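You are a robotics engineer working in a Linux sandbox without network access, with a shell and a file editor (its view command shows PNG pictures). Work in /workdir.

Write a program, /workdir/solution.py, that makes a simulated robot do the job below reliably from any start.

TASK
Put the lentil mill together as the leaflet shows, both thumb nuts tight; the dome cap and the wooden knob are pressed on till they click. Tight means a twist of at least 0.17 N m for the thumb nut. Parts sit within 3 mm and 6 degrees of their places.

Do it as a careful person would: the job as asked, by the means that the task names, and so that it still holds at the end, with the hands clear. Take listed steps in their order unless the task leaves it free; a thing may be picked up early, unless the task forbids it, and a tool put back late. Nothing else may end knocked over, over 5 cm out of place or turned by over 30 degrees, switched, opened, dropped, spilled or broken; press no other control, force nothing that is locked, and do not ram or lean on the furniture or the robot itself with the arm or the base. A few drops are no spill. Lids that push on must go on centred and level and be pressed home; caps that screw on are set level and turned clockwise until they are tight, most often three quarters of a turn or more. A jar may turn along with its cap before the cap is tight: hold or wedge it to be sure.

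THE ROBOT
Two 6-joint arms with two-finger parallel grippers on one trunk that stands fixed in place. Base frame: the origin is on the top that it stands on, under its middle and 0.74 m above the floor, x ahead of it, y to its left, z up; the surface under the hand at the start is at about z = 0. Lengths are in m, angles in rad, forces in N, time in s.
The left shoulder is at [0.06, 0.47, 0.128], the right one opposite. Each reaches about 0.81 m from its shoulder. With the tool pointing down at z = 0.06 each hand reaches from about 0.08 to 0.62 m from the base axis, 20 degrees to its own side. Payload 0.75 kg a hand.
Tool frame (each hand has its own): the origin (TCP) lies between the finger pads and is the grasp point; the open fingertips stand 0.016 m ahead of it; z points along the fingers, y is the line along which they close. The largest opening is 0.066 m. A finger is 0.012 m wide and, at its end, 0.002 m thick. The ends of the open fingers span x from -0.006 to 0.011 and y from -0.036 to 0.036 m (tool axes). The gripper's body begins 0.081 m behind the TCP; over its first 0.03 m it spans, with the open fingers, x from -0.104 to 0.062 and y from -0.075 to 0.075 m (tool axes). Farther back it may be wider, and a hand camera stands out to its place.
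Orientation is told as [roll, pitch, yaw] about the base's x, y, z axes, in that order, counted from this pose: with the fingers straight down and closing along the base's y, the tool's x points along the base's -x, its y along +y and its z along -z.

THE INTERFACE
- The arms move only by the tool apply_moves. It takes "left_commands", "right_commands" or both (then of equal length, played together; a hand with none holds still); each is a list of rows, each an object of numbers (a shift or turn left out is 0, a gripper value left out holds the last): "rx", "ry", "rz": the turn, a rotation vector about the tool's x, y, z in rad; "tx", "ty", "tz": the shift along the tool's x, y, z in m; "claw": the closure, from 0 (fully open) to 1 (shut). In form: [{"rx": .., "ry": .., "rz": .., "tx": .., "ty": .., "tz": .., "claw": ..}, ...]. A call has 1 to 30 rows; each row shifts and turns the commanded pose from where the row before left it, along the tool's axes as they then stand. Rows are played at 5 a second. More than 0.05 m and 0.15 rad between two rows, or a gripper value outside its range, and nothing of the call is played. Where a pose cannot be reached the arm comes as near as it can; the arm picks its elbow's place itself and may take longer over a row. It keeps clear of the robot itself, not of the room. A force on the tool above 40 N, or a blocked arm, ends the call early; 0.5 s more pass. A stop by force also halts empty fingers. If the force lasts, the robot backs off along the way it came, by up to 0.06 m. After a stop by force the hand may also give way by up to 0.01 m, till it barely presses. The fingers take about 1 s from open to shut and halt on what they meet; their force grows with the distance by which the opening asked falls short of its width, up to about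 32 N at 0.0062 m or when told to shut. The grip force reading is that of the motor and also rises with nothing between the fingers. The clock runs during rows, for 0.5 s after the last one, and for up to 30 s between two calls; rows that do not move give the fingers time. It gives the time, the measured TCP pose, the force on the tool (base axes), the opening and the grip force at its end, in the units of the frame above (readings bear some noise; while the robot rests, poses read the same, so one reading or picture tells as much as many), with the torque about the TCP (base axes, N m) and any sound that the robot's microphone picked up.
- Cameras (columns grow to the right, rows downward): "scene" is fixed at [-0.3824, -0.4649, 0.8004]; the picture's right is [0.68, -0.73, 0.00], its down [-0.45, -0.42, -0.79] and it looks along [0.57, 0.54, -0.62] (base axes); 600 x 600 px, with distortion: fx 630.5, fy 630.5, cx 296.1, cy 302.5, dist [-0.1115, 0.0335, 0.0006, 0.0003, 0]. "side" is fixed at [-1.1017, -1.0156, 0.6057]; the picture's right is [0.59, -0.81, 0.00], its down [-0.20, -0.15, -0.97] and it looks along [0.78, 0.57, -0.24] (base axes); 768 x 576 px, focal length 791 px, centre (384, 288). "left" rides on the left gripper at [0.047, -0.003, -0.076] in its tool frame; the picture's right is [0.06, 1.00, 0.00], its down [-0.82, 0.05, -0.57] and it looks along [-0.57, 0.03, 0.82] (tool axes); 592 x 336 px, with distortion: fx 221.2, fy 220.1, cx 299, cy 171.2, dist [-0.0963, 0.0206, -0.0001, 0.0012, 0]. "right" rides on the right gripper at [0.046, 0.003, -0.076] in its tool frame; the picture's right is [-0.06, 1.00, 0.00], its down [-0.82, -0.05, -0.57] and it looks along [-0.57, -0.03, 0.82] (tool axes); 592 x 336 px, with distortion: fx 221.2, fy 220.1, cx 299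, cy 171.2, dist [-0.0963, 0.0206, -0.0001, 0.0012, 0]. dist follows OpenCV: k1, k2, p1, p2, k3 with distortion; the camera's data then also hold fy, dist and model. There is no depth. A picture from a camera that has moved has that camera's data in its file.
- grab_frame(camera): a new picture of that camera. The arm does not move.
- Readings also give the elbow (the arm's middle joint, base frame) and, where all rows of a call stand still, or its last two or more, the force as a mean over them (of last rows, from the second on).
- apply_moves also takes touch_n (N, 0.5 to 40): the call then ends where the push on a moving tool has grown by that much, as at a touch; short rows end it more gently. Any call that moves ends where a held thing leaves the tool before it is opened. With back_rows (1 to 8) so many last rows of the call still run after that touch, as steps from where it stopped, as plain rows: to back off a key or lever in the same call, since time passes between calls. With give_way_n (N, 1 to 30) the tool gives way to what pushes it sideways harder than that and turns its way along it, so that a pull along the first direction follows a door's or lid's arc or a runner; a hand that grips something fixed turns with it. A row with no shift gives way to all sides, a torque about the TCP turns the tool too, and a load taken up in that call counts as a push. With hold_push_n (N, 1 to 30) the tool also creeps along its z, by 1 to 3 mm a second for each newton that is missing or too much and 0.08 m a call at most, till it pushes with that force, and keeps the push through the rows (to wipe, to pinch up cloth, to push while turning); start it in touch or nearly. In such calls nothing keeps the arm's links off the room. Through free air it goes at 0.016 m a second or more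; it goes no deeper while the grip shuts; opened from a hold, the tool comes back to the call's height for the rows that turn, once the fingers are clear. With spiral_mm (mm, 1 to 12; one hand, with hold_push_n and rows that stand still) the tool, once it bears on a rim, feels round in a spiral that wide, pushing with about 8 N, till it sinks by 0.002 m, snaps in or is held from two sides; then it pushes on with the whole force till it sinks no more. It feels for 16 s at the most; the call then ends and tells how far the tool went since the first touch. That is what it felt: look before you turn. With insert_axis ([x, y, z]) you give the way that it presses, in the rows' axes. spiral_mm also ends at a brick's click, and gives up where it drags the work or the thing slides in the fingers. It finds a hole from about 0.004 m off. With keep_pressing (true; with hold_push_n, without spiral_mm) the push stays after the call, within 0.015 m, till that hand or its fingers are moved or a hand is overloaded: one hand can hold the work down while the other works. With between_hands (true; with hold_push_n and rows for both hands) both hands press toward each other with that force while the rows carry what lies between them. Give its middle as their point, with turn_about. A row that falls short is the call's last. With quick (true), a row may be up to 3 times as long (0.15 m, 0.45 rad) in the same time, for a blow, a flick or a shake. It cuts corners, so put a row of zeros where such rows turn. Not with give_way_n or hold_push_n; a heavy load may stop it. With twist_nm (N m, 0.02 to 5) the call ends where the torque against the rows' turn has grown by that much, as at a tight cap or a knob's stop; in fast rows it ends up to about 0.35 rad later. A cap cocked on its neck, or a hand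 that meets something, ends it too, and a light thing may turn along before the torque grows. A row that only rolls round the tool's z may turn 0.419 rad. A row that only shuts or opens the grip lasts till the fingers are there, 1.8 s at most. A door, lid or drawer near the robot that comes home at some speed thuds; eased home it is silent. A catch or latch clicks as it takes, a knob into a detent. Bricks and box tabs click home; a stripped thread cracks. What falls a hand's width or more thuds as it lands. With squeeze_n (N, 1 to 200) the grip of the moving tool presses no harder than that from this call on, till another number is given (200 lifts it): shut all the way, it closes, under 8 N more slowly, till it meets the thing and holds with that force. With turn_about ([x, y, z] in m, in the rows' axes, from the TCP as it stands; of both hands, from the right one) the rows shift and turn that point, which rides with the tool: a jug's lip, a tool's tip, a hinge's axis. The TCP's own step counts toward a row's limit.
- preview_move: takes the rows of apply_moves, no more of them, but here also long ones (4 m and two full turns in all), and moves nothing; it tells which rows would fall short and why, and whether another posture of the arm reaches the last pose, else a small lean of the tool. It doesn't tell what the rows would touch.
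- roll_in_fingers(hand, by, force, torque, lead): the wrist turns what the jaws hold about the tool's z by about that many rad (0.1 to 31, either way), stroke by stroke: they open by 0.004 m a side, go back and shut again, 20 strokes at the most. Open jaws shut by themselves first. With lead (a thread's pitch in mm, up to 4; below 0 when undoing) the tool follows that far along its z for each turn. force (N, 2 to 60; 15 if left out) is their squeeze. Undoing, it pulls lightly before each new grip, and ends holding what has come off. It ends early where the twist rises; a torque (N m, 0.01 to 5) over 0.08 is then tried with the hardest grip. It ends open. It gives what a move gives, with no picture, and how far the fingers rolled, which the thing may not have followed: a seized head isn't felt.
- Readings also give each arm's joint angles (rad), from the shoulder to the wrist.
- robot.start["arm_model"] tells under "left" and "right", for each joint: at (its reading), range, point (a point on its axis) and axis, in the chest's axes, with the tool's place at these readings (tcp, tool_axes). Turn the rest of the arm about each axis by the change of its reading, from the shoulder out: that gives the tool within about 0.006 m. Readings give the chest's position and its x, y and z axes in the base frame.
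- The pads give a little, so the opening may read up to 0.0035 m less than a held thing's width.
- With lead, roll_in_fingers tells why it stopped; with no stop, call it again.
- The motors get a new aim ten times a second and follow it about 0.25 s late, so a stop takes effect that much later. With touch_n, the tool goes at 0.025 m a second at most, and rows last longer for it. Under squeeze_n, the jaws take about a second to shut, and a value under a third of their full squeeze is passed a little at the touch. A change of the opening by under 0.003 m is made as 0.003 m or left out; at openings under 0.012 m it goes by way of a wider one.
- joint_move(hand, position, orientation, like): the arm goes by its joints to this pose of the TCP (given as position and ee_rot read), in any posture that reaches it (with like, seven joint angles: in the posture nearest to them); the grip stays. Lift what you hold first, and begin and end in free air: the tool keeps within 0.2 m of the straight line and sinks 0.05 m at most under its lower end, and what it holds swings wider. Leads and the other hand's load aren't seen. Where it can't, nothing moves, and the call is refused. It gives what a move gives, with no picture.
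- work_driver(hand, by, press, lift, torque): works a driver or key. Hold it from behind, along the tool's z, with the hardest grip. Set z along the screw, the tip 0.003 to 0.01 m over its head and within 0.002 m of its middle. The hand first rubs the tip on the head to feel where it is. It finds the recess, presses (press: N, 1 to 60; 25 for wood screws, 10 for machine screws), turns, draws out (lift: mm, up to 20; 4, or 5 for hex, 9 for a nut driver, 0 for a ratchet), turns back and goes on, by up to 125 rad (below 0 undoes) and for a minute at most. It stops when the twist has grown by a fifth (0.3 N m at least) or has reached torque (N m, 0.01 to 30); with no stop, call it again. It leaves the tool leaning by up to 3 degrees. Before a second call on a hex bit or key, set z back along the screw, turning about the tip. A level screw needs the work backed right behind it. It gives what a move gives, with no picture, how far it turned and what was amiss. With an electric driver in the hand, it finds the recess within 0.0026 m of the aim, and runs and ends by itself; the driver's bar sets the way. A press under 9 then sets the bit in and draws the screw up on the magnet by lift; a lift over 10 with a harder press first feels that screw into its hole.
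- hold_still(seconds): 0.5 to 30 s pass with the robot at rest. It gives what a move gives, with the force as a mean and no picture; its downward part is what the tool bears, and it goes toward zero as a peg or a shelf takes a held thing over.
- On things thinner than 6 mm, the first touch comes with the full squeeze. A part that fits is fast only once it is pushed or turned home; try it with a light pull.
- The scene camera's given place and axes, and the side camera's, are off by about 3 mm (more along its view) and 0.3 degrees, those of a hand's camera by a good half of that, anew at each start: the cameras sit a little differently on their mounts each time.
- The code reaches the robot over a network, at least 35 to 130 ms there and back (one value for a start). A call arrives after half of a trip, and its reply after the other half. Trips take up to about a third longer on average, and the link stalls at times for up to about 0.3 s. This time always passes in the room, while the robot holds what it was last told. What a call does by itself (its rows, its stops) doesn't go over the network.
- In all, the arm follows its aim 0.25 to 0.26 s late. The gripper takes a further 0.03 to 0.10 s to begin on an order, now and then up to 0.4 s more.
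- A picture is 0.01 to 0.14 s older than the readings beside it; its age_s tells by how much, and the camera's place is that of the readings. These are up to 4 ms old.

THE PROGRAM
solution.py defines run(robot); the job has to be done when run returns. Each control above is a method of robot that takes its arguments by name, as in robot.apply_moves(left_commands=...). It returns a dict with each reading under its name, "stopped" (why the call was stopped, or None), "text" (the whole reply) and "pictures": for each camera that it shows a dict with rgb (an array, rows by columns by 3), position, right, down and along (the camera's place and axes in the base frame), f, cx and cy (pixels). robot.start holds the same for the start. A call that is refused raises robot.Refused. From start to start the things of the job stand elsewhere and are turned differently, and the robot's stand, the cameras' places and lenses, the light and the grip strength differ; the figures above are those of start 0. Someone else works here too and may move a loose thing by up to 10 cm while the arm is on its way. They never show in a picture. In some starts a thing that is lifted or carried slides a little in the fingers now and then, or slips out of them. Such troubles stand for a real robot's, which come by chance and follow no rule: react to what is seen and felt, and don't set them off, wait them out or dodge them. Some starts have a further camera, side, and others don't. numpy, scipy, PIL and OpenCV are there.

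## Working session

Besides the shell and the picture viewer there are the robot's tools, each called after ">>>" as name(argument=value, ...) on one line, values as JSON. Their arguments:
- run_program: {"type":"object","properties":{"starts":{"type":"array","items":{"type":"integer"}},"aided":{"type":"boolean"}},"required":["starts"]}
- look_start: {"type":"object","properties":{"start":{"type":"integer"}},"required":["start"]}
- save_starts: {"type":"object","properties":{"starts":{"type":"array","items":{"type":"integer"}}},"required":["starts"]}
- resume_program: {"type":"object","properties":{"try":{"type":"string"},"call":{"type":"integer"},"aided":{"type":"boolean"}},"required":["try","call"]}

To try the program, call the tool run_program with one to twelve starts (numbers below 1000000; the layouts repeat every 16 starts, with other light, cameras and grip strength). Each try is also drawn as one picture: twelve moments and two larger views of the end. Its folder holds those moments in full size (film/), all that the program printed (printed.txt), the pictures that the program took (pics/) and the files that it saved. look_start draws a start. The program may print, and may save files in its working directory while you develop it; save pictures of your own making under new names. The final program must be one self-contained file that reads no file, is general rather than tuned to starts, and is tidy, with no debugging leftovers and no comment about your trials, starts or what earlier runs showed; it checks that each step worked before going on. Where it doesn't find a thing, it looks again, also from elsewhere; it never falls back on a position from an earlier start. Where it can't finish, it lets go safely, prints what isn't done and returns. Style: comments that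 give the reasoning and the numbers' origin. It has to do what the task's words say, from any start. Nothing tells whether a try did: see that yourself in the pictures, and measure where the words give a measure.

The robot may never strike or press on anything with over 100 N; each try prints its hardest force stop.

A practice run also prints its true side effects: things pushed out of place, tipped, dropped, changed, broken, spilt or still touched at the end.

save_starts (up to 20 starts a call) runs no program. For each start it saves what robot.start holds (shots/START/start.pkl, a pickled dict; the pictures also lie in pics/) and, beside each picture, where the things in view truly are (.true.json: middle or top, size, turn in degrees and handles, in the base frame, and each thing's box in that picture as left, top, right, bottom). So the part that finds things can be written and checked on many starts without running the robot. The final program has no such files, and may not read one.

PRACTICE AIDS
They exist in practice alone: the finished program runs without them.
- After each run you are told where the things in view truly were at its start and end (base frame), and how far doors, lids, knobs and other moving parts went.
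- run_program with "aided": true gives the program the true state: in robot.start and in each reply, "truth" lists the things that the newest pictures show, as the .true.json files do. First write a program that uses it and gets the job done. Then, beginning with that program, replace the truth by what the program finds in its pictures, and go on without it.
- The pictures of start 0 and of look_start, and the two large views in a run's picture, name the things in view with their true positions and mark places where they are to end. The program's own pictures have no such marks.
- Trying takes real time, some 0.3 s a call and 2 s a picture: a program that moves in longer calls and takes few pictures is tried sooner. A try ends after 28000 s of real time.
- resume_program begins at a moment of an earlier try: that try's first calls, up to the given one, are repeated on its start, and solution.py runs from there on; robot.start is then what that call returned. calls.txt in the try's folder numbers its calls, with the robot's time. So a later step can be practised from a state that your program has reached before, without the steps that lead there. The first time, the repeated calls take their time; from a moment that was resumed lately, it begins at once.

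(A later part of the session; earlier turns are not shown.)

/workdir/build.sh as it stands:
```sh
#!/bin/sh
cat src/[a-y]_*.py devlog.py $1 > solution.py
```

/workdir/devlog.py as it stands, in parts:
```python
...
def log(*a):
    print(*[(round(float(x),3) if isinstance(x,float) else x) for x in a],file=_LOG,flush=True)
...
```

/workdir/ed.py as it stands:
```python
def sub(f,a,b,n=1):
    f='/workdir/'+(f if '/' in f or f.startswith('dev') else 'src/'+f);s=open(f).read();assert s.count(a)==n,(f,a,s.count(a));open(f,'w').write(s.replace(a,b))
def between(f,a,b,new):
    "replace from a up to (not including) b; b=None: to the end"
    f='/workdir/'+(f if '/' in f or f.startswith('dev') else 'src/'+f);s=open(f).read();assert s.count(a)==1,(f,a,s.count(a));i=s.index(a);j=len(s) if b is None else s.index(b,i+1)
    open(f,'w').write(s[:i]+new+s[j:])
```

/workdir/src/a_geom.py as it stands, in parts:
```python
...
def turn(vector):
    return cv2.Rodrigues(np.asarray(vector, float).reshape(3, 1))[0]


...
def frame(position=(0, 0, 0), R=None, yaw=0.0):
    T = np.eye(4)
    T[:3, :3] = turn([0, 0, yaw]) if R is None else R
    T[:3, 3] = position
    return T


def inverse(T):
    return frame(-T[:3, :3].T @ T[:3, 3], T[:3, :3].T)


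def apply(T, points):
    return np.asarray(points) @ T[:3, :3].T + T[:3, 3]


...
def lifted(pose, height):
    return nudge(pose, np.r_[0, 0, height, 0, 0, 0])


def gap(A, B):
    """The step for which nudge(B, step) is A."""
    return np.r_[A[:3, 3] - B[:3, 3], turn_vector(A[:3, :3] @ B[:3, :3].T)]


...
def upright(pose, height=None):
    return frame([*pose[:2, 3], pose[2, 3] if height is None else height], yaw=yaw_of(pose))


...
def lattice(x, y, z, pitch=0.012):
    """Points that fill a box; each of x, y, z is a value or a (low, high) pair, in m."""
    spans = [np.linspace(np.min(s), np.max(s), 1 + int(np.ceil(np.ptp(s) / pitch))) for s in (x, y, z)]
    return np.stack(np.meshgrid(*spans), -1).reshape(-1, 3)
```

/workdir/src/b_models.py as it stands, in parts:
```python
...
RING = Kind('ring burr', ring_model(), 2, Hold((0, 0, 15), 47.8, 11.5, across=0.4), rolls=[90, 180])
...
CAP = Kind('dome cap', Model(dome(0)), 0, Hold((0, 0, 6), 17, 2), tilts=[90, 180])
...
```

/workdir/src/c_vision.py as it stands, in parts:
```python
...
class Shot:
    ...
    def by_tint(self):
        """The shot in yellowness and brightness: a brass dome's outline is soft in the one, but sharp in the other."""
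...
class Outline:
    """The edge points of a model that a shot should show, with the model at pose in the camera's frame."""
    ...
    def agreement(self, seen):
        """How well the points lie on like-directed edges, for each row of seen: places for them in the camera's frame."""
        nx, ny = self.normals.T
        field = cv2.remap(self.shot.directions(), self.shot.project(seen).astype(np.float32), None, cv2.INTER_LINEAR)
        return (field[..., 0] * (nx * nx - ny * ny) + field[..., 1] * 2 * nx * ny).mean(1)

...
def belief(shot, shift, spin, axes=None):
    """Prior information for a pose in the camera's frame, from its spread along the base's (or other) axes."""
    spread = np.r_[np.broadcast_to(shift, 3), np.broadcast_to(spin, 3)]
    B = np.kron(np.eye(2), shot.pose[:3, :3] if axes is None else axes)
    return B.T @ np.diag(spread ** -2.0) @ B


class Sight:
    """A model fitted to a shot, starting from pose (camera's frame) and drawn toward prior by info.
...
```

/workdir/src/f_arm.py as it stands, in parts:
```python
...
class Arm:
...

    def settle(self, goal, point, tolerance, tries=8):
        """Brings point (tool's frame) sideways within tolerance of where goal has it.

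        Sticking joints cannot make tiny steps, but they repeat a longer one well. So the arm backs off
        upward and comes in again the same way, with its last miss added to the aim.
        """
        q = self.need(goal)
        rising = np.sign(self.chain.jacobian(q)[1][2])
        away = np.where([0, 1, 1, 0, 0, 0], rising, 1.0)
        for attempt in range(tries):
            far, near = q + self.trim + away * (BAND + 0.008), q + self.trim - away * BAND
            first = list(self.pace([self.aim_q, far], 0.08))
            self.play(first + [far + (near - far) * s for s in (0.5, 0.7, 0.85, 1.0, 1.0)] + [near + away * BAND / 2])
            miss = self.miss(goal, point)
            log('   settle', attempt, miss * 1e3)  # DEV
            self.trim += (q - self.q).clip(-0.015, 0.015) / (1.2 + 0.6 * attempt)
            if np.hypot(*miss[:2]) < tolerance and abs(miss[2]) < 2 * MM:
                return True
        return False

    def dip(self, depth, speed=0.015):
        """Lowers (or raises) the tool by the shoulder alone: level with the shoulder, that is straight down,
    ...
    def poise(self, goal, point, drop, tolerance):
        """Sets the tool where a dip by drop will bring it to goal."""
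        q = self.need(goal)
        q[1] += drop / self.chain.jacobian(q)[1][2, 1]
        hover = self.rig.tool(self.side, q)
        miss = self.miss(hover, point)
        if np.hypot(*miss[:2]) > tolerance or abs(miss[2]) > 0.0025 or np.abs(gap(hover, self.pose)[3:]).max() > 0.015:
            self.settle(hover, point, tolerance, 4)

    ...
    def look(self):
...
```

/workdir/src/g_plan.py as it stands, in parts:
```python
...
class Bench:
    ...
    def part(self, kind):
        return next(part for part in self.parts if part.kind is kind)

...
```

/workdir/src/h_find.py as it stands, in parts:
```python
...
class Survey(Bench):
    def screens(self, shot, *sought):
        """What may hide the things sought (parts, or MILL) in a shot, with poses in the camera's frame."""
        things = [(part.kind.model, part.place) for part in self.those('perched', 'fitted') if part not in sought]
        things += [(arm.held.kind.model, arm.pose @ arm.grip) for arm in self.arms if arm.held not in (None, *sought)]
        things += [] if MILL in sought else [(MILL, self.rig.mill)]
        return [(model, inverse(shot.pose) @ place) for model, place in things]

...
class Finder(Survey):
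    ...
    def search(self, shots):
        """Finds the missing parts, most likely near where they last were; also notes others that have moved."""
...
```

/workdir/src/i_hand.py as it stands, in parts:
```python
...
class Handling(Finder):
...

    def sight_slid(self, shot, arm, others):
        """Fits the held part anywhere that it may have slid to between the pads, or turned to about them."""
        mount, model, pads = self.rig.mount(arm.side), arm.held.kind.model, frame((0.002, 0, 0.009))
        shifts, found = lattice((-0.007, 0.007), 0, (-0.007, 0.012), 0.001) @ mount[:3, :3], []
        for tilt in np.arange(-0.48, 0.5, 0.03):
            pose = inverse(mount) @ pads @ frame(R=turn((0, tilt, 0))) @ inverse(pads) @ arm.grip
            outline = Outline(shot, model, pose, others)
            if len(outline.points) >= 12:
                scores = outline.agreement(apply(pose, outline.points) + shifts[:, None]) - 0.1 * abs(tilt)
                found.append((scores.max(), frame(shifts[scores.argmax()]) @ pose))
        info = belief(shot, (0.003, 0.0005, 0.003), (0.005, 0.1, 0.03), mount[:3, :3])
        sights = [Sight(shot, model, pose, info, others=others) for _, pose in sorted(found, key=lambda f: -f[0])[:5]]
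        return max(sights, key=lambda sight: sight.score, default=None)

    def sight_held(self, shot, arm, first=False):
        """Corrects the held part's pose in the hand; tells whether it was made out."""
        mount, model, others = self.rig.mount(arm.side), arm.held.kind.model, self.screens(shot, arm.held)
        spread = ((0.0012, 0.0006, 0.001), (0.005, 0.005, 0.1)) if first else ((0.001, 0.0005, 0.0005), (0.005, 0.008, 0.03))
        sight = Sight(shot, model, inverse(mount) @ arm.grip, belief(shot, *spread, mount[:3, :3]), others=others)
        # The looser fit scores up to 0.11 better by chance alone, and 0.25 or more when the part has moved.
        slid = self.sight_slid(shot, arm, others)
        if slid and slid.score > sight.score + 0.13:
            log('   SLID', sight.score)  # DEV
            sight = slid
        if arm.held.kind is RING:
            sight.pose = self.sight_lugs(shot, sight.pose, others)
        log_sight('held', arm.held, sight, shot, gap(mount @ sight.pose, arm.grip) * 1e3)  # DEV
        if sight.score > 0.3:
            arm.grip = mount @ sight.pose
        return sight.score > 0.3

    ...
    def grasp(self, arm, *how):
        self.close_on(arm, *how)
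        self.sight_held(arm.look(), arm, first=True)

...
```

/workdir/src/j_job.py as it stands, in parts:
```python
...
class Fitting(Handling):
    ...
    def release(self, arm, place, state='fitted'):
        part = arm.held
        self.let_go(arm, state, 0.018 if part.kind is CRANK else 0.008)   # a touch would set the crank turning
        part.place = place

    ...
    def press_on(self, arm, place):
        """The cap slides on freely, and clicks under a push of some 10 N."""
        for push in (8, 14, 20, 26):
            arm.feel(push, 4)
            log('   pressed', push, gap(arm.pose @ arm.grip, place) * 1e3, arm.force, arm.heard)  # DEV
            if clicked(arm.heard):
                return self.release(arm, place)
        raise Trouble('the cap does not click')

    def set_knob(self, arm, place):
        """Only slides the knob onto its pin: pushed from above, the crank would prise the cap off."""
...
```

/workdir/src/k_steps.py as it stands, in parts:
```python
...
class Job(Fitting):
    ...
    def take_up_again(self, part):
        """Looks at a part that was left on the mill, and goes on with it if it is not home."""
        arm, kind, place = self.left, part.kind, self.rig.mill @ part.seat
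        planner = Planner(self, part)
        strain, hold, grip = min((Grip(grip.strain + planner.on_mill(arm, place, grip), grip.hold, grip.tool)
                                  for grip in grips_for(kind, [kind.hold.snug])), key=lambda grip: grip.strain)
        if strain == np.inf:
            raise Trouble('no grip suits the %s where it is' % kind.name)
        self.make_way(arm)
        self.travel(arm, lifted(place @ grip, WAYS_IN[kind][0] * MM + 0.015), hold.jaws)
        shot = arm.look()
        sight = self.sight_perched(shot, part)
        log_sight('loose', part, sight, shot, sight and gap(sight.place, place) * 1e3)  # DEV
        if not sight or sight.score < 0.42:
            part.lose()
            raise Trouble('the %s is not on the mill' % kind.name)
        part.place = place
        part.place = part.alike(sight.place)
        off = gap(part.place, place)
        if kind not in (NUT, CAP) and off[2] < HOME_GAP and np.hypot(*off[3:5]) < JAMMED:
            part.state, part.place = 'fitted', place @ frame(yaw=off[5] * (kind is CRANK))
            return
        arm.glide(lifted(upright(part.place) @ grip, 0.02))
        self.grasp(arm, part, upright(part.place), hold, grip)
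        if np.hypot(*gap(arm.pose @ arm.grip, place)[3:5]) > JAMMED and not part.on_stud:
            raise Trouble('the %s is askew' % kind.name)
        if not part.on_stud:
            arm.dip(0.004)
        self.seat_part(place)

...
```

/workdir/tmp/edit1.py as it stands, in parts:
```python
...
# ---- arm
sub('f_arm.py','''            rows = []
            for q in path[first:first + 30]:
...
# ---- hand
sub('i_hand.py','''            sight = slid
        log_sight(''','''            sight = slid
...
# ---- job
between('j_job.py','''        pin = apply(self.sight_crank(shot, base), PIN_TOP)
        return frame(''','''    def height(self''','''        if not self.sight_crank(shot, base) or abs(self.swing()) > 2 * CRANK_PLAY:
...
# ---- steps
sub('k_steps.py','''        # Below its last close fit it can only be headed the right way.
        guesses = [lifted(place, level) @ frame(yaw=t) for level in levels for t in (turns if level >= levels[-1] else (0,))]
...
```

```bash
cd /workdir && export PYTHONPATH=/workdir:$PYTHONPATH OPENBLAS_NUM_THREADS=1 && cat > tmp/e.py <<'E'
from ed import *
between('i_hand.py','    def sight_slid(self','        if arm.held.kind is RING:','''    def sight_slid(self, shot, arm, others, shifts, tilts=(0.0,)):
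        """Fits the held part slid between the pads by one of shifts, and turned about them by one of tilts."""
        mount, model, pads = self.rig.mount(arm.side), arm.held.kind.model, frame((0.002, 0, 0.009))
        shifts, found = shifts @ mount[:3, :3], []
        for tilt in tilts:
            pose = inverse(mount) @ pads @ frame(R=turn((0, tilt, 0))) @ inverse(pads) @ arm.grip
            outline = Outline(shot, model, pose, others)
            if len(outline.points) >= 12:
                scores = outline.agreement(apply(pose, outline.points) + shifts[:, None]) - 0.1 * abs(tilt)
                found.append((scores.max(), frame(shifts[scores.argmax()]) @ pose))
        info = belief(shot, (0.003, 0.0005, 0.003), (0.005, 0.1 if len(tilts) > 1 else 0.008, 0.03), mount[:3, :3])
        sights = [Sight(shot, model, pose, info, others=others) for _, pose in sorted(found, key=lambda f: -f[0])[:5]]
        return max(sights, key=lambda sight: sight.score, default=None)

    def sight_held(self, shot, arm, first=False):
        """Corrects the held part's pose in the hand; tells whether it was made out. At first it is not yet lifted."""
        mount, model, others = self.rig.mount(arm.side), arm.held.kind.model, self.screens(shot, arm.held)
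        if first:
            shot = shot.by_tint() if arm.held.kind is CAP else shot
            spread = (0.0012, 0.0006, 0.001), (0.005, 0.005, 0.1)
            shifts = lattice((-0.004, 0.004), 0, (-0.001, 0.001), 0.0005)
        else:
            spread = (0.001, 0.0005, 0.0005), (0.005, 0.008, 0.03)
            shifts = lattice((-0.007, 0.007), 0, (-0.007, 0.012), 0.001)
        sight = Sight(shot, model, inverse(mount) @ arm.grip, belief(shot, *spread, mount[:3, :3]), others=others)
        # A looser fit scores up to 0.11 better by chance alone, and a round part fits at almost any tilt.
        least = max(0.38, sight.score + 0.12)
        for tilts in [(0.0,)] if first else [(0.0,), np.arange(-0.48, 0.5, 0.03)]:
            slid = self.sight_slid(shot, arm, others, shifts, tilts)
            if slid and slid.score > least:
                log('   SLID', sight.score, len(tilts))  # DEV
                sight = slid
            least = max(0.45, least, slid.score + 0.04 if slid else 0)
''')
sub('k_steps.py','''        self.grasp(arm, part, upright(part.place), hold, grip)
''','''        self.grasp(arm, part, upright(part.place), hold, grip)
        self.sight_held(arm.look(), arm)
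''')
sub('j_job.py','''                return self.release(arm, place)
        raise''','''                return self.release(arm, place)
            if np.hypot(*gap(arm.pose @ arm.grip, place)[:2]) > 0.005:
                break   # it has slid off the spindle's end
        raise''')
sub('f_arm.py','self.settle(hover, point, tolerance, 4)','self.settle(hover, point, tolerance)')
sub('f_arm.py','def settle(self, goal, point, tolerance, tries=8):','def settle(self, goal, point, tolerance):')
sub('f_arm.py','for attempt in range(tries):','for attempt in range(7):')
sub('f_arm.py','''                return True
        return False

    def dip''','''                return

    def dip''')
E
python3 tmp/e.py; grep -n "settle(" src/*.py; python3 - <<'E'
import re,glob,numpy as np,collections
C=collections.Counter();M=[]
for f in glob.glob('runs/03[01]*/dev.txt'):
    t=open(f).read()
    for m in re.finditer(r'((?:   settle.*\n)+)',t):
        L=m.group(1).strip().split('\n');v=np.array(re.search(r'\[(.*)\]',L[-1]).group(1).split(),float);C[len(L)]+=1
        if len(L)==4: M.append(np.hypot(*v[:2]))
print(C,np.percentile(M,[25,50,75,90,100]))
E
cat src/a_geom.py | sed -n 1,70p
```

```text
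src/f_arm.py:183:    def settle(self, goal, point, tolerance):
src/f_arm.py:225:            self.settle(hover, point, tolerance)
Counter({4: 192, 2: 159, 1: 106, 3: 99}) [0.64031242 1.04403065 1.4186057  1.78885438 3.88973007]
from collections import namedtuple
from contextlib import suppress
from copy import copy

import cv2
import numpy as np
from scipy.spatial import ConvexHull, cKDTree
from scipy.spatial.transform import Rotation

MM = 0.001
UP = np.array([0.0, 0.0, 1.0])
FULL_OPENING = 0.066


# ----------------------------------------------------------------------------
# Poses: 4 x 4 matrices, lengths in m
# ----------------------------------------------------------------------------

def turn(vector):
    return cv2.Rodrigues(np.asarray(vector, float).reshape(3, 1))[0]


def turn_vector(R):
    sine = np.array([R[2, 1] - R[1, 2], R[0, 2] - R[2, 0], R[1, 0] - R[0, 1]]) / 2
    size, cosine = np.sqrt(sine @ sine), (np.trace(R) - 1) / 2
    return sine * np.arctan2(size, cosine) / (size + 1e-300) if cosine > -0.9 else Rotation.from_matrix(R).as_rotvec()


def frame(position=(0, 0, 0), R=None, yaw=0.0):
    T = np.eye(4)
    T[:3, :3] = turn([0, 0, yaw]) if R is None else R
    T[:3, 3] = position
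    return T


def inverse(T):
    return frame(-T[:3, :3].T @ T[:3, 3], T[:3, :3].T)


def apply(T, points):
    return np.asarray(points) @ T[:3, :3].T + T[:3, 3]


def nudge(T, step):
    """T shifted by step[:3] and turned about its own origin by step[3:], in the parent's axes."""
    return frame(T[:3, 3] + step[:3], turn(step[3:6]) @ T[:3, :3])


def lifted(pose, height):
    return nudge(pose, np.r_[0, 0, height, 0, 0, 0])


def gap(A, B):
    """The step for which nudge(B, step) is A."""
    return np.r_[A[:3, 3] - B[:3, 3], turn_vector(A[:3, :3] @ B[:3, :3].T)]


def yaw_of(T):
    return np.arctan2(T[1, 0] - T[0, 1], T[0, 0] + T[1, 1])


def upright(pose, height=None):
    return frame([*pose[:2, 3], pose[2, 3] if height is None else height], yaw=yaw_of(pose))


def stands(pose):
    return pose[2, 2] > 0.95


def wrap(angle, period=2 * np.pi):
```

```bash
cd /workdir && grep -H DROPPED runs/02[0-9]_*/dev.txt runs/03*/dev.txt | sed 's/runs.//; s/.dev.txt: *DROPPED//' | cut -c1-80; ./build.sh e0.py; python3 -c "import solution"
```

```text
021_start24 thumb nut [411.4 158.4 136.1]
023_start47 mill crank [ 407.8 -196.   202.3]
023_start54 cone burr [ 293.6 -204.9   32.2]
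023_start54 thumb nut [205.1   9.8  27.9]
027_start58 mill crank [ 208.2 -181.1   34.3]
027_start63 mill crank [276.2  75.8 148.8]
027_start67 flour drawer [232.6 206.4 143.3]
027_start67 cone burr [193.2  58.6  29.5]
028_start69 ring burr [98.  23.1 28.1]
028_start70 mill crank [207.8  57.1  28.7]
028_start72 ring burr [443.  179.8  26.7]
028_start74 flour drawer [159.7 112.2  34.2]
028_start74 thumb nut [223.3  43.   34.9]
028_start78 cone burr [331.5  66.  186.6]
028_start79 flour drawer [204.   69.2  24.6]
029_start42 ring burr [164.5 -29.   74. ]
029_start43 spindle [ 433.5 -168.7  163.2]
030_start85 hopper [335.3 379.5  31.1]
030_start85 mill crank [252.  -52.9  35. ]
030_start91 ring burr [183.4  58.7  31.9]
030_start91 hopper [415.9 245.6 117.4]
030_start91 thumb nut [228.2 152.   30.2]
031_start94 thumb nut [336.9 276.2  35.4]
031_start97 cone burr [219.1  39.8  32.1]
```

>>> run_program(starts=[105,106,107,108,109,110,111,112,113,114,115,116], aided=true)

```text
start 105: the program ran to its end; ended at 1348 s after 719 calls; force stops 0; side effects: none; picture: runs/032_start105/film.png
truly, at the start (base frame, m): flour drawer middle [0.202, 0.224, 0.019], turned 104.0 degrees; spindle middle [0.404, -0.074, 0.059], turned -89.0 degrees; cone burr middle [0.23, 0.103, 0.01], turned 110.0 degrees; ring burr middle [0.304, -0.121, 0.01], turned 14.0 degrees; hopper middle [0.302, 0.425, 0.018], turned 176.0 degrees; spacer collar middle [0.401, -0.219, 0.005], turned -65.0 degrees; mill crank middle [0.403, -0.141, 0.013], turned -23.0 degrees; thumb nut middle [0.379, 0.242, 0.008], turned 34.0 degrees; thumb nut middle [0.207, 0.021, 0.008], turned 124.0 degrees; dome cap middle [0.233, -0.243, 0.007], turned 128.0 degrees; wooden knob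 middle [0.221, -0.062, 0.015], turned 76.0 degrees; spindle block middle [0.404, -0.074, 0.009], turned -89.0 degrees; mill leaflet middle [0.568, -0.019, 0.133], turned -92.0 degrees; red tape gun middle [0.364, -0.365, 0.029], turned 0.0 degrees
truly, at the end (base frame, m): flour drawer middle [0.326, 0.069, 0.027], turned -90.0 degrees; spindle middle [0.345, 0.07, 0.098], turned -89.0 degrees; cone burr middle [0.345, 0.07, 0.076], turned 91.0 degrees; ring burr middle [0.345, 0.07, 0.076], turned 90.0 degrees; hopper middle [0.345, 0.069, 0.104], turned -90.0 degrees; spacer collar middle [0.345, 0.07, 0.127], turned -152.0 degrees; mill crank middle [0.346, 0.038, 0.143], turned -89.0 degrees; thumb nut middle [0.345, 0.14, 0.098], turned -53.0 degrees; thumb nut middle [0.345, 0.0, 0.098], turned 55.0 degrees; dome cap middle [0.345, 0.069, 0.151], turned -20.0 degrees; wooden knob middle [0.346, 0.004, 0.155], turned -180.0 degrees; wheat box middle [0.382, -0.491, 0.02], turned -92.0 degrees; red tape gun middle [0.364, -0.365, 0.029], turned 0.0 degrees; mung bean box middle [0.308, -0.491, 0.02], turned -88.0 degrees; cress seed box middle [0.456, -0.491, 0.02], turned -94.0 degrees; red pepper tin middle [0.232, -0.491, 0.02], turned -90.0 degrees
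truly, parts that move: brown carton left wall turns from 90 (shut) to 0 (open) degrees: 2 at the start, 2 to 2 on the way, 2 at the end
The mill is put together.

start 106: the program ran to its end; ended at 1562 s after 778 calls; force stops 0; side effects: none; picture: runs/032_start106/film.png
truly, at the start (base frame, m): flour drawer middle [0.168, 0.179, 0.019], turned -7.0 degrees; spindle middle [0.386, -0.073, 0.059], turned -89.0 degrees; cone burr middle [0.389, -0.145, 0.01], turned -136.0 degrees; ring burr middle [0.132, -0.056, 0.01], turned 162.0 degrees; hopper middle [0.327, 0.391, 0.018], turned -39.0 degrees; spacer collar middle [0.376, 0.25, 0.005], turned -157.0 degrees; mill crank middle [0.189, -0.161, 0.013], turned 137.0 degrees; thumb nut middle [0.272, -0.114, 0.008], turned -144.0 degrees; thumb nut middle [0.261, 0.036, 0.008], turned 21.0 degrees; dome cap middle [0.219, 0.045, 0.007], turned 160.0 degrees; wooden knob middle [0.27, -0.025, 0.015], turned 165.0 degrees; spindle block middle [0.386, -0.073, 0.009], turned -89.0 degrees; red tape gun middle [0.364, -0.365, 0.029], turned 0.0 degrees; mill leaflet middle [0.617, 0.153, 0.133], turned -90.0 degrees
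truly, at the end (base frame, m): flour drawer middle [0.326, 0.069, 0.027], turned -90.0 degrees; spindle middle [0.345, 0.069, 0.098], turned 93.0 degrees; cone burr middle [0.345, 0.07, 0.076], turned 93.0 degrees; ring burr middle [0.345, 0.07, 0.076], turned -91.0 degrees; hopper middle [0.345, 0.069, 0.104], turned -90.0 degrees; spacer collar middle [0.345, 0.069, 0.127], turned 141.0 degrees; mill crank middle [0.346, 0.037, 0.143], turned -88.0 degrees; thumb nut middle [0.345, 0.0, 0.098], turned -178.0 degrees; thumb nut middle [0.345, 0.14, 0.098], turned -67.0 degrees; dome cap middle [0.345, 0.068, 0.152], turned 103.0 degrees; wooden knob middle [0.348, 0.004, 0.155], turned -3.0 degrees; wheat box middle [0.382, -0.491, 0.02], turned -92.0 degrees; red tape gun middle [0.364, -0.365, 0.029], turned 0.0 degrees; mung bean box middle [0.308, -0.491, 0.02], turned -88.0 degrees; cress seed box middle [0.456, -0.491, 0.02], turned -94.0 degrees; red pepper tin middle [0.232, -0.491, 0.02], turned -90.0 degrees
Mishap with the spindle: the spindle does not go on
Mishap with the ring burr: stopped in row 6 (right hand): the held thing left the tool
Mishap with the thumb nut: the thumb nut is not where it was
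The mill is put together.

start 107: the program ran to its end; ended at 1284 s after 710 calls; force stops 0; side effects: none; picture: runs/032_start107/film.png
truly, at the start (base frame, m): flour drawer middle [0.411, 0.22, 0.019], turned -30.0 degrees; spindle middle [0.349, -0.132, 0.059], turned -79.0 degrees; cone burr middle [0.199, -0.013, 0.01], turned -105.0 degrees; ring burr middle [0.167, -0.123, 0.01], turned 51.0 degrees; hopper middle [0.401, 0.39, 0.018], turned 121.0 degrees; spacer collar middle [0.251, 0.03, 0.005], turned 78.0 degrees; mill crank middle [0.276, -0.261, 0.013], turned 7.0 degrees; thumb nut middle [0.269, -0.086, 0.008], turned -122.0 degrees; thumb nut middle [0.227, 0.151, 0.008], turned 166.0 degrees; dome cap middle [0.396, -0.242, 0.007], turned 4.0 degrees; wooden knob middle [0.419, -0.173, 0.015], turned 150.0 degrees; spindle block middle [0.349, -0.132, 0.009], turned -79.0 degrees; mill leaflet middle [0.585, 0.06, 0.133], turned -92.0 degrees; red tape gun middle [0.364, -0.365, 0.029], turned 0.0 degrees
truly, at the end (base frame, m): flour drawer middle [0.326, 0.07, 0.027], turned -90.0 degrees; spindle middle [0.345, 0.07, 0.098], turned -89.0 degrees; cone burr middle [0.345, 0.07, 0.076], turned 1.0 degrees; ring burr middle [0.345, 0.07, 0.076], turned 90.0 degrees; hopper middle [0.345, 0.07, 0.104], turned 90.0 degrees; spacer collar middle [0.345, 0.069, 0.128], turned -180.0 degrees; mill crank middle [0.346, 0.037, 0.143], turned -89.0 degrees; thumb nut middle [0.345, 0.0, 0.098], turned -116.0 degrees; thumb nut middle [0.345, 0.14, 0.098], turned 78.0 degrees; dome cap middle [0.345, 0.069, 0.152], turned 171.0 degrees; wooden knob middle [0.347, 0.004, 0.154], turned -157.0 degrees; wheat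 box middle [0.382, -0.491, 0.02], turned -92.0 degrees; mung bean box middle [0.308, -0.491, 0.02], turned -88.0 degrees; red tape gun middle [0.364, -0.365, 0.029], turned 0.0 degrees; cress seed box middle [0.456, -0.491, 0.02], turned -94.0 degrees; brown carton left wall middle [0.35, -0.645, 0.011], turned to 2.0 degrees (shut 90.0, open 0.0)
truly, parts that move: brown carton left wall turns from 90 (shut) to 0 (open) degrees: 2 at the start, 2 to 2 on the way, 2 at the end; brown carton left bottom flap turns from 90 (shut) to 0 (open) degrees: 0 at the start, 0 to 0 on the way, 0 at the end; brown carton left top flap turns from 90 (shut) to 0 (open) degrees: 0 at the start, 0 to 0 on the way, 0 at the end
The mill is put together.

start 108: the program ran to its end; ended at 1367 s after 725 calls; force stops 0; side effects: none; picture: runs/032_start108/film.png
truly, at the start (base frame, m): flour drawer middle [0.154, 0.159, 0.019], turned -102.0 degrees; spindle middle [0.367, -0.077, 0.059], turned -89.0 degrees; cone burr middle [0.462, -0.251, 0.01], turned -24.0 degrees; ring burr middle [0.352, -0.155, 0.01], turned 4.0 degrees; hopper middle [0.237, 0.38, 0.018], turned 124.0 degrees; spacer collar middle [0.45, -0.159, 0.005], turned 113.0 degrees; mill crank middle [0.262, -0.094, 0.013], turned -52.0 degrees; thumb nut middle [0.235, 0.02, 0.008], turned -88.0 degrees; thumb nut middle [0.471, 0.38, 0.008], turned 80.0 degrees; dome cap middle [0.095, 0.003, 0.007], turned -28.0 degrees; wooden knob middle [0.082, -0.143, 0.015], turned 160.0 degrees; spindle block middle [0.367, -0.077, 0.009], turned -89.0 degrees; mill leaflet middle [0.594, 0.085, 0.133], turned -94.0 degrees; red tape gun middle [0.364, -0.365, 0.029], turned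 0.0 degrees
truly, at the end (base frame, m): flour drawer middle [0.326, 0.07, 0.027], turned -90.0 degrees; spindle middle [0.345, 0.069, 0.098], turned -87.0 degrees; cone burr middle [0.345, 0.07, 0.076], turned -177.0 degrees; ring burr middle [0.346, 0.07, 0.076], turned 90.0 degrees; hopper middle [0.345, 0.069, 0.104], turned 90.0 degrees; spacer collar middle [0.345, 0.069, 0.127], turned -40.0 degrees; mill crank middle [0.346, 0.037, 0.143], turned -87.0 degrees; thumb nut middle [0.345, 0.0, 0.098], turned -131.0 degrees; thumb nut middle [0.345, 0.14, 0.098], turned 1.0 degrees; dome cap middle [0.345, 0.068, 0.152], turned 48.0 degrees; wooden knob middle [0.348, 0.003, 0.155], turned 99.0 degrees; wheat box middle [0.382, -0.491, 0.02], turned -92.0 degrees; red tape gun middle [0.364, -0.365, 0.029], turned 0.0 degrees; mung bean box middle [0.308, -0.491, 0.02], turned -88.0 degrees; cress seed box middle [0.456, -0.491, 0.02], turned -94.0 degrees; red pepper tin middle [0.232, -0.491, 0.02], turned -90.0 degrees
The mill is put together.

start 109: the program ran to its end; ended at 1250 s after 664 calls; force stops 0; side effects: none; picture: runs/032_start109/film.png
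truly, at the start (base frame, m): flour drawer middle [0.207, 0.171, 0.019], turned -62.0 degrees; spindle middle [0.463, -0.079, 0.059], turned -57.0 degrees; cone burr middle [0.416, -0.168, 0.01], turned -68.0 degrees; ring burr middle [0.234, 0.005, 0.01], turned 119.0 degrees; hopper middle [0.265, 0.299, 0.018], turned 9.0 degrees; spacer collar middle [0.155, -0.102, 0.005], turned -14.0 degrees; mill crank middle [0.337, -0.099, 0.013], turned 123.0 degrees; thumb nut middle [0.461, 0.373, 0.008], turned -56.0 degrees; thumb nut middle [0.49, 0.043, 0.008], turned 156.0 degrees; dome cap middle [0.265, -0.093, 0.007], turned -36.0 degrees; wooden knob middle [0.468, -0.154, 0.015], turned 17.0 degrees; spindle block middle [0.463, -0.079, 0.009], turned -57.0 degrees; red tape gun middle [0.364, -0.365, 0.029], turned 0.0 degrees; mill leaflet middle [0.625, 0.099, 0.133], turned -88.0 degrees
truly, at the end (base frame, m): flour drawer middle [0.326, 0.07, 0.027], turned -91.0 degrees; spindle middle [0.345, 0.07, 0.098], turned -90.0 degrees; cone burr middle [0.345, 0.07, 0.076], turned -91.0 degrees; ring burr middle [0.345, 0.07, 0.076], turned -90.0 degrees; hopper middle [0.345, 0.069, 0.104], turned 90.0 degrees; spacer collar middle [0.345, 0.07, 0.127], turned 122.0 degrees; mill crank middle [0.345, 0.038, 0.143], turned -90.0 degrees; thumb nut middle [0.345, 0.14, 0.098], turned -144.0 degrees; thumb nut middle [0.345, 0.0, 0.098], turned 65.0 degrees; dome cap middle [0.345, 0.07, 0.151], turned 2.0 degrees; wooden knob middle [0.345, 0.005, 0.156], turned 98.0 degrees; wheat box middle [0.382, -0.491, 0.02], turned -92.0 degrees; red tape gun middle [0.364, -0.365, 0.029], turned 0.0 degrees; mung bean box middle [0.308, -0.491, 0.02], turned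 -88.0 degrees; cress seed box middle [0.456, -0.491, 0.02], turned -94.0 degrees; red pepper tin middle [0.232, -0.491, 0.02], turned -90.0 degrees
truly, parts that move: brown carton left wall turns from 90 (shut) to 0 (open) degrees: 2 at the start, 2 to 2 on the way, 2 at the end; brown carton left top flap turns from 90 (shut) to 0 (open) degrees: 0 at the start, 0 to 0 on the way, 0 at the end
The mill is put together.

start 110: the program ran to its end; ended at 1238 s after 664 calls; force stops 0; side effects: none; picture: runs/032_start110/film.png
truly, at the start (base frame, m): flour drawer middle [0.203, 0.27, 0.019], turned -90.0 degrees; spindle middle [0.463, -0.051, 0.059], turned -117.0 degrees; cone burr middle [0.223, -0.061, 0.01], turned 110.0 degrees; ring burr middle [0.2, 0.075, 0.01], turned -94.0 degrees; hopper middle [0.235, 0.433, 0.018], turned 85.0 degrees; spacer collar middle [0.228, 0.169, 0.005], turned 51.0 degrees; mill crank middle [0.526, -0.17, 0.013], turned -148.0 degrees; thumb nut middle [0.331, 0.279, 0.008], turned 68.0 degrees; thumb nut middle [0.417, 0.387, 0.008], turned 79.0 degrees; dome cap middle [0.196, -0.163, 0.007], turned -5.0 degrees; wooden knob middle [0.272, -0.215, 0.015], turned -91.0 degrees; spindle block middle [0.463, -0.051, 0.009], turned -117.0 degrees; red tape gun middle [0.364, -0.315, 0.029], turned 0.0 degrees; mill leaflet middle [0.621, 0.153, 0.133], turned -87.0 degrees
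truly, at the end (base frame, m): flour drawer middle [0.326, 0.12, 0.027], turned -90.0 degrees; spindle middle [0.345, 0.12, 0.098], turned -88.0 degrees; cone burr middle [0.345, 0.12, 0.076], turned 93.0 degrees; ring burr middle [0.346, 0.12, 0.076], turned -90.0 degrees; hopper middle [0.346, 0.119, 0.104], turned 90.0 degrees; spacer collar middle [0.345, 0.12, 0.127], turned -6.0 degrees; mill crank middle [0.346, 0.088, 0.143], turned -88.0 degrees; thumb nut middle [0.345, 0.19, 0.098], turned -66.0 degrees; thumb nut middle [0.345, 0.05, 0.098], turned -4.0 degrees; dome cap middle [0.345, 0.119, 0.151], turned -169.0 degrees; wooden knob middle [0.347, 0.054, 0.155], turned -154.0 degrees; wheat box middle [0.382, -0.441, 0.02], turned -92.0 degrees; mung bean box middle [0.308, -0.441, 0.02], turned -88.0 degrees; cress seed box middle [0.456, -0.441, 0.02], turned -94.0 degrees; red tape gun middle [0.364, -0.315, 0.029], turned 0.0 degrees; red pepper tin middle [0.232, -0.441, 0.02], turned -90.0 degrees
Mishap with the mill crank: the mill crank does not go all the way down
The mill is put together.

start 111: the program ran to its end; ended at 1212 s after 655 calls; force stops 0; side effects: none; picture: runs/032_start111/film.png
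truly, at the start (base frame, m): flour drawer middle [0.21, 0.224, 0.019], turned 2.0 degrees; spindle middle [0.395, -0.07, 0.059], turned -86.0 degrees; cone burr middle [0.376, 0.238, 0.01], turned 65.0 degrees; ring burr middle [0.089, -0.069, 0.01], turned 1.0 degrees; hopper middle [0.273, 0.387, 0.018], turned -97.0 degrees; spacer collar middle [0.167, 0.073, 0.005], turned 146.0 degrees; mill crank middle [0.376, -0.219, 0.013], turned -143.0 degrees; thumb nut middle [0.44, 0.353, 0.008], turned -31.0 degrees; thumb nut middle [0.17, 0.135, 0.008], turned -49.0 degrees; dome cap middle [0.542, -0.195, 0.007], turned 44.0 degrees; wooden knob middle [0.309, -0.148, 0.015], turned -154.0 degrees; spindle block middle [0.395, -0.07, 0.009], turned -86.0 degrees; mill leaflet middle [0.595, 0.098, 0.133], turned -87.0 degrees; red tape gun middle [0.364, -0.365, 0.029], turned 0.0 degrees
truly, at the end (base frame, m): flour drawer middle [0.326, 0.07, 0.027], turned -90.0 degrees; spindle middle [0.345, 0.07, 0.098], turned -89.0 degrees; cone burr middle [0.345, 0.07, 0.076], turned 91.0 degrees; ring burr middle [0.346, 0.07, 0.076], turned 90.0 degrees; hopper middle [0.345, 0.07, 0.104], turned -90.0 degrees; spacer collar middle [0.345, 0.07, 0.127], turned 82.0 degrees; mill crank middle [0.346, 0.038, 0.143], turned -89.0 degrees; thumb nut middle [0.345, 0.14, 0.098], turned -119.0 degrees; thumb nut middle [0.345, 0.0, 0.098], turned -110.0 degrees; dome cap middle [0.345, 0.069, 0.151], turned -167.0 degrees; wooden knob middle [0.347, 0.004, 0.155], turned -62.0 degrees; wheat box middle [0.382, -0.491, 0.02], turned -92.0 degrees; mung bean box middle [0.308, -0.491, 0.02], turned -88.0 degrees; red tape gun middle [0.364, -0.365, 0.029], turned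 0.0 degrees; cress seed box middle [0.456, -0.491, 0.02], turned -94.0 degrees; red pepper tin middle [0.232, -0.491, 0.02], turned -90.0 degrees
The mill is put together.

start 112: the program ran to its end; ended at 1222 s after 660 calls; force stops 0; side effects: none; picture: runs/032_start112/film.png
truly, at the start (base frame, m): flour drawer middle [0.232, 0.301, 0.019], turned 39.0 degrees; spindle middle [0.405, -0.025, 0.059], turned -88.0 degrees; cone burr middle [0.136, -0.068, 0.01], turned 87.0 degrees; ring burr middle [0.275, -0.045, 0.01], turned 70.0 degrees; hopper middle [0.475, 0.406, 0.018], turned -176.0 degrees; spacer collar middle [0.122, -0.147, 0.005], turned 171.0 degrees; mill crank middle [0.164, 0.097, 0.013], turned 18.0 degrees; thumb nut middle [0.208, 0.186, 0.008], turned -146.0 degrees; thumb nut middle [0.363, 0.484, 0.008], turned 163.0 degrees; dome cap middle [0.396, -0.205, 0.007], turned -145.0 degrees; wooden knob middle [0.357, -0.094, 0.015], turned -97.0 degrees; mung bean box middle [0.308, -0.441, 0.02], turned -88.0 degrees; red pepper tin middle [0.232, -0.441, 0.02], turned -90.0 degrees; wheat box middle [0.382, -0.441, 0.02], turned -92.0 degrees; brown carton left bottom flap middle [0.258, -0.595, 0.011], turned to 0.0 degrees (shut 90.0, open 0.0); brown carton left wall middle [0.35, -0.595, 0.011], turned to 2.0 degrees (shut 90.0, open 0.0)
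truly, at the end (base frame, m): flour drawer middle [0.326, 0.119, 0.027], turned -90.0 degrees; spindle middle [0.345, 0.119, 0.098], turned -88.0 degrees; cone burr middle [0.345, 0.12, 0.076], turned 2.0 degrees; ring burr middle [0.345, 0.12, 0.076], turned 90.0 degrees; hopper middle [0.345, 0.12, 0.104], turned -90.0 degrees; spacer collar middle [0.345, 0.119, 0.127], turned 170.0 degrees; mill crank middle [0.346, 0.087, 0.143], turned -88.0 degrees; thumb nut middle [0.345, 0.19, 0.098], turned 128.0 degrees; thumb nut middle [0.345, 0.05, 0.098], turned 78.0 degrees; dome cap middle [0.345, 0.119, 0.152], turned 36.0 degrees; wooden knob middle [0.347, 0.054, 0.155], turned 94.0 degrees; wheat box middle [0.382, -0.441, 0.02], turned -92.0 degrees; mung bean box middle [0.308, -0.441, 0.02], turned -88.0 degrees; cress seed box middle [0.456, -0.441, 0.02], turned -94.0 degrees; red tape gun middle [0.364, -0.315, 0.029], turned 0.0 degrees; red pepper tin middle [0.232, -0.441, 0.02], turned -90.0 degrees
truly, parts that move: brown carton left bottom flap turns from 90 (shut) to 0 (open) degrees: 0 at the start, 0 to 0 on the way, 0 at the end; brown carton left wall turns from 90 (shut) to 0 (open) degrees: 2 at the start, 2 to 2 on the way, 2 at the end
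The mill is put together.

start 113: the program ran to its end; ended at 1255 s after 699 calls; force stops 0; side effects: none; picture: runs/032_start113/film.png
truly, at the start (base frame, m): flour drawer middle [0.366, 0.301, 0.019], turned -83.0 degrees; spindle middle [0.416, -0.093, 0.059], turned -100.0 degrees; cone burr middle [0.396, -0.167, 0.01], turned 67.0 degrees; ring burr middle [0.181, -0.051, 0.01], turned -142.0 degrees; hopper middle [0.371, 0.438, 0.018], turned 14.0 degrees; spacer collar middle [0.225, 0.045, 0.005], turned -36.0 degrees; mill crank middle [0.283, -0.086, 0.013], turned 12.0 degrees; thumb nut middle [0.204, 0.242, 0.008], turned 60.0 degrees; thumb nut middle [0.195, 0.146, 0.008], turned -59.0 degrees; dome cap middle [0.143, -0.131, 0.007], turned -61.0 degrees; wooden knob middle [0.263, -0.221, 0.015], turned -156.0 degrees; spindle block middle [0.416, -0.093, 0.009], turned -100.0 degrees; mill leaflet middle [0.587, 0.139, 0.133], turned -91.0 degrees; red tape gun middle [0.364, -0.365, 0.029], turned 0.0 degrees
truly, at the end (base frame, m): flour drawer middle [0.326, 0.069, 0.027], turned -90.0 degrees; spindle middle [0.345, 0.069, 0.098], turned -89.0 degrees; cone burr middle [0.346, 0.07, 0.076], turned 1.0 degrees; ring burr middle [0.345, 0.07, 0.076], turned -90.0 degrees; hopper middle [0.345, 0.069, 0.104], turned 90.0 degrees; spacer collar middle [0.345, 0.069, 0.127], turned -97.0 degrees; mill crank middle [0.345, 0.037, 0.143], turned -89.0 degrees; thumb nut middle [0.345, 0.0, 0.098], turned -9.0 degrees; thumb nut middle [0.345, 0.14, 0.098], turned -143.0 degrees; dome cap middle [0.345, 0.068, 0.152], turned 45.0 degrees; wooden knob middle [0.345, 0.003, 0.155], turned -113.0 degrees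; wheat box middle [0.382, -0.491, 0.02], turned -92.0 degrees; red tape gun middle [0.364, -0.365, 0.029], turned 0.0 degrees; mung bean box middle [0.308, -0.491, 0.02], turned -88.0 degrees; cress seed box middle [0.456, -0.491, 0.02], turned -94.0 degrees; red pepper tin middle [0.232, -0.491, 0.02], turned -90.0 degrees
Mishap with the hopper: the hopper is not where it was
The mill is put together.

start 114: the program ran to its end; ended at 1144 s after 631 calls; force stops 0; side effects: none; picture: runs/032_start114/film.png
truly, at the start (base frame, m): flour drawer middle [0.192, 0.134, 0.019], turned 3.0 degrees; spindle middle [0.377, -0.127, 0.059], turned -111.0 degrees; cone burr middle [0.268, -0.084, 0.01], turned 51.0 degrees; ring burr middle [0.184, 0.007, 0.01], turned -34.0 degrees; hopper middle [0.254, 0.346, 0.018], turned 147.0 degrees; spacer collar middle [0.429, 0.126, 0.005], turned 83.0 degrees; mill crank middle [0.24, -0.241, 0.013], turned 168.0 degrees; thumb nut middle [0.428, 0.193, 0.008], turned -164.0 degrees; thumb nut middle [0.382, 0.242, 0.008], turned -101.0 degrees; dome cap middle [0.271, -0.131, 0.007], turned -1.0 degrees; wooden knob middle [0.395, -0.251, 0.015], turned 77.0 degrees; spindle block middle [0.377, -0.127, 0.009], turned -111.0 degrees; mill leaflet middle [0.591, 0.018, 0.133], turned -98.0 degrees; red tape gun middle [0.364, -0.365, 0.029], turned 0.0 degrees
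truly, at the end (base frame, m): flour drawer middle [0.326, 0.069, 0.027], turned -90.0 degrees; spindle middle [0.345, 0.07, 0.098], turned -91.0 degrees; cone burr middle [0.345, 0.07, 0.076], turned -91.0 degrees; ring burr middle [0.345, 0.07, 0.076], turned 90.0 degrees; hopper middle [0.346, 0.069, 0.104], turned 90.0 degrees; spacer collar middle [0.345, 0.069, 0.127], turned 27.0 degrees; mill crank middle [0.345, 0.038, 0.143], turned -91.0 degrees; thumb nut middle [0.345, 0.14, 0.098], turned 96.0 degrees; thumb nut middle [0.345, 0.0, 0.098], turned 161.0 degrees; dome cap middle [0.346, 0.069, 0.151], turned 29.0 degrees; wooden knob middle [0.344, 0.004, 0.155], turned 173.0 degrees; wheat box middle [0.382, -0.491, 0.02], turned -92.0 degrees; mung bean box middle [0.308, -0.491, 0.02], turned -88.0 degrees; red tape gun middle [0.364, -0.365, 0.029], turned 0.0 degrees; cress seed box middle [0.456, -0.491, 0.02], turned -94.0 degrees; red pepper tin middle [0.232, -0.491, 0.02], turned -90.0 degrees
truly, parts that move: brown carton left wall turns from 90 (shut) to 0 (open) degrees: 2 at the start, 2 to 2 on the way, 2 at the end
The mill is put together.

start 115: the program ran to its end; ended at 1293 s after 697 calls; force stops 0; side effects: none; picture: runs/032_start115/film.png
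truly, at the start (base frame, m): flour drawer middle [0.236, 0.251, 0.019], turned -106.0 degrees; spindle middle [0.288, -0.087, 0.059], turned -88.0 degrees; cone burr middle [0.23, 0.014, 0.01], turned 3.0 degrees; ring burr middle [0.33, -0.258, 0.01], turned 80.0 degrees; hopper middle [0.412, 0.326, 0.018], turned 1.0 degrees; spacer collar middle [0.47, -0.198, 0.005], turned -4.0 degrees; mill crank middle [0.185, 0.074, 0.013], turned 95.0 degrees; thumb nut middle [0.45, 0.204, 0.008], turned 112.0 degrees; thumb nut middle [0.462, 0.132, 0.008], turned -93.0 degrees; dome cap middle [0.392, -0.076, 0.007], turned -164.0 degrees; wooden knob middle [0.239, -0.156, 0.015], turned -104.0 degrees; mung bean box middle [0.308, -0.491, 0.02], turned -88.0 degrees; red pepper tin middle [0.232, -0.491, 0.02], turned -90.0 degrees; wheat box middle [0.382, -0.491, 0.02], turned -92.0 degrees; red tape gun middle [0.364, -0.365, 0.029], turned 0.0 degrees; cress seed box middle [0.456, -0.491, 0.02], turned -94.0 degrees
truly, at the end (base frame, m): flour drawer middle [0.326, 0.07, 0.027], turned -91.0 degrees; spindle middle [0.345, 0.07, 0.098], turned -89.0 degrees; cone burr middle [0.345, 0.07, 0.076], turned -89.0 degrees; ring burr middle [0.346, 0.07, 0.076], turned 90.0 degrees; hopper middle [0.345, 0.07, 0.104], turned 90.0 degrees; spacer collar middle [0.345, 0.07, 0.127], turned 110.0 degrees; mill crank middle [0.345, 0.039, 0.143], turned -89.0 degrees; thumb nut middle [0.345, 0.0, 0.098], turned 13.0 degrees; thumb nut middle [0.345, 0.14, 0.098], turned -180.0 degrees; dome cap middle [0.345, 0.071, 0.151], turned -5.0 degrees; wooden knob middle [0.345, 0.006, 0.156], turned -11.0 degrees; wheat box middle [0.382, -0.491, 0.02], turned -92.0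 degrees; red tape gun middle [0.364, -0.365, 0.029], turned 0.0 degrees; mung bean box middle [0.308, -0.491, 0.02], turned -88.0 degrees; cress seed box middle [0.456, -0.491, 0.02], turned -94.0 degrees; red pepper tin middle [0.232, -0.491, 0.02], turned -90.0 degrees
Mishap with the hopper: stopped in row 6 (left hand): the held thing left the tool
Mishap with the spacer collar: the spacer collar is not where it was
The mill is put together.

start 116: the program ran to its end; ended at 1197 s after 640 calls; force stops 0; side effects: none; picture: runs/032_start116/film.png
truly, at the start (base frame, m): flour drawer middle [0.212, 0.166, 0.019], turned -168.0 degrees; spindle middle [0.436, -0.083, 0.059], turned -107.0 degrees; cone burr middle [0.136, 0.05, 0.01], turned -53.0 degrees; ring burr middle [0.255, -0.099, 0.01], turned -169.0 degrees; hopper middle [0.238, 0.349, 0.018], turned -34.0 degrees; spacer collar middle [0.375, -0.27, 0.005], turned -171.0 degrees; mill crank middle [0.148, -0.16, 0.013], turned 92.0 degrees; thumb nut middle [0.447, 0.194, 0.008], turned 62.0 degrees; thumb nut middle [0.242, 0.062, 0.008], turned 110.0 degrees; dome cap middle [0.449, 0.135, 0.007], turned 3.0 degrees; wooden knob middle [0.318, -0.072, 0.015], turned -24.0 degrees; spindle block middle [0.436, -0.083, 0.009], turned -107.0 degrees; mill leaflet middle [0.584, 0.121, 0.133], turned -89.0 degrees; red tape gun middle [0.364, -0.365, 0.029], turned 0.0 degrees
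truly, at the end (base frame, m): flour drawer middle [0.326, 0.07, 0.027], turned -90.0 degrees; spindle middle [0.346, 0.069, 0.098], turned -89.0 degrees; cone burr middle [0.345, 0.07, 0.076], turned -179.0 degrees; ring burr middle [0.346, 0.07, 0.076], turned -90.0 degrees; hopper middle [0.345, 0.069, 0.104], turned -90.0 degrees; spacer collar middle [0.345, 0.069, 0.128], turned -66.0 degrees; mill crank middle [0.347, 0.037, 0.143], turned -89.0 degrees; thumb nut middle [0.345, 0.14, 0.098], turned -73.0 degrees; thumb nut middle [0.345, 0.0, 0.098], turned -24.0 degrees; dome cap middle [0.346, 0.068, 0.152], turned -56.0 degrees; wooden knob middle [0.347, 0.003, 0.154], turned -9.0 degrees; wheat box middle [0.382, -0.491, 0.02], turned -92.0 degrees; red tape gun middle [0.364, -0.365, 0.029], turned 0.0 degrees; mung bean box middle [0.308, -0.491, 0.02], turned -88.0 degrees; cress seed box middle [0.456, -0.491, 0.02], turned -94.0 degrees; brown carton left wall middle [0.35, -0.645, 0.011], turned to 2.0 degrees (shut 90.0, open 0.0)
truly, parts that move: brown carton left wall turns from 90 (shut) to 0 (open) degrees: 2 at the start, 2 to 2 on the way, 2 at the end; brown carton left top flap turns from 90 (shut) to 0 (open) degrees: 0 at the start, 0 to 0 on the way, 0 at the end; brown carton left bottom flap turns from 90 (shut) to 0 (open) degrees: 0 at the start, 0 to 0 on the way, 0 at the end
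Mishap with the cone burr: stopped in row 5 (left hand): the held thing left the tool
The mill is put together.
```

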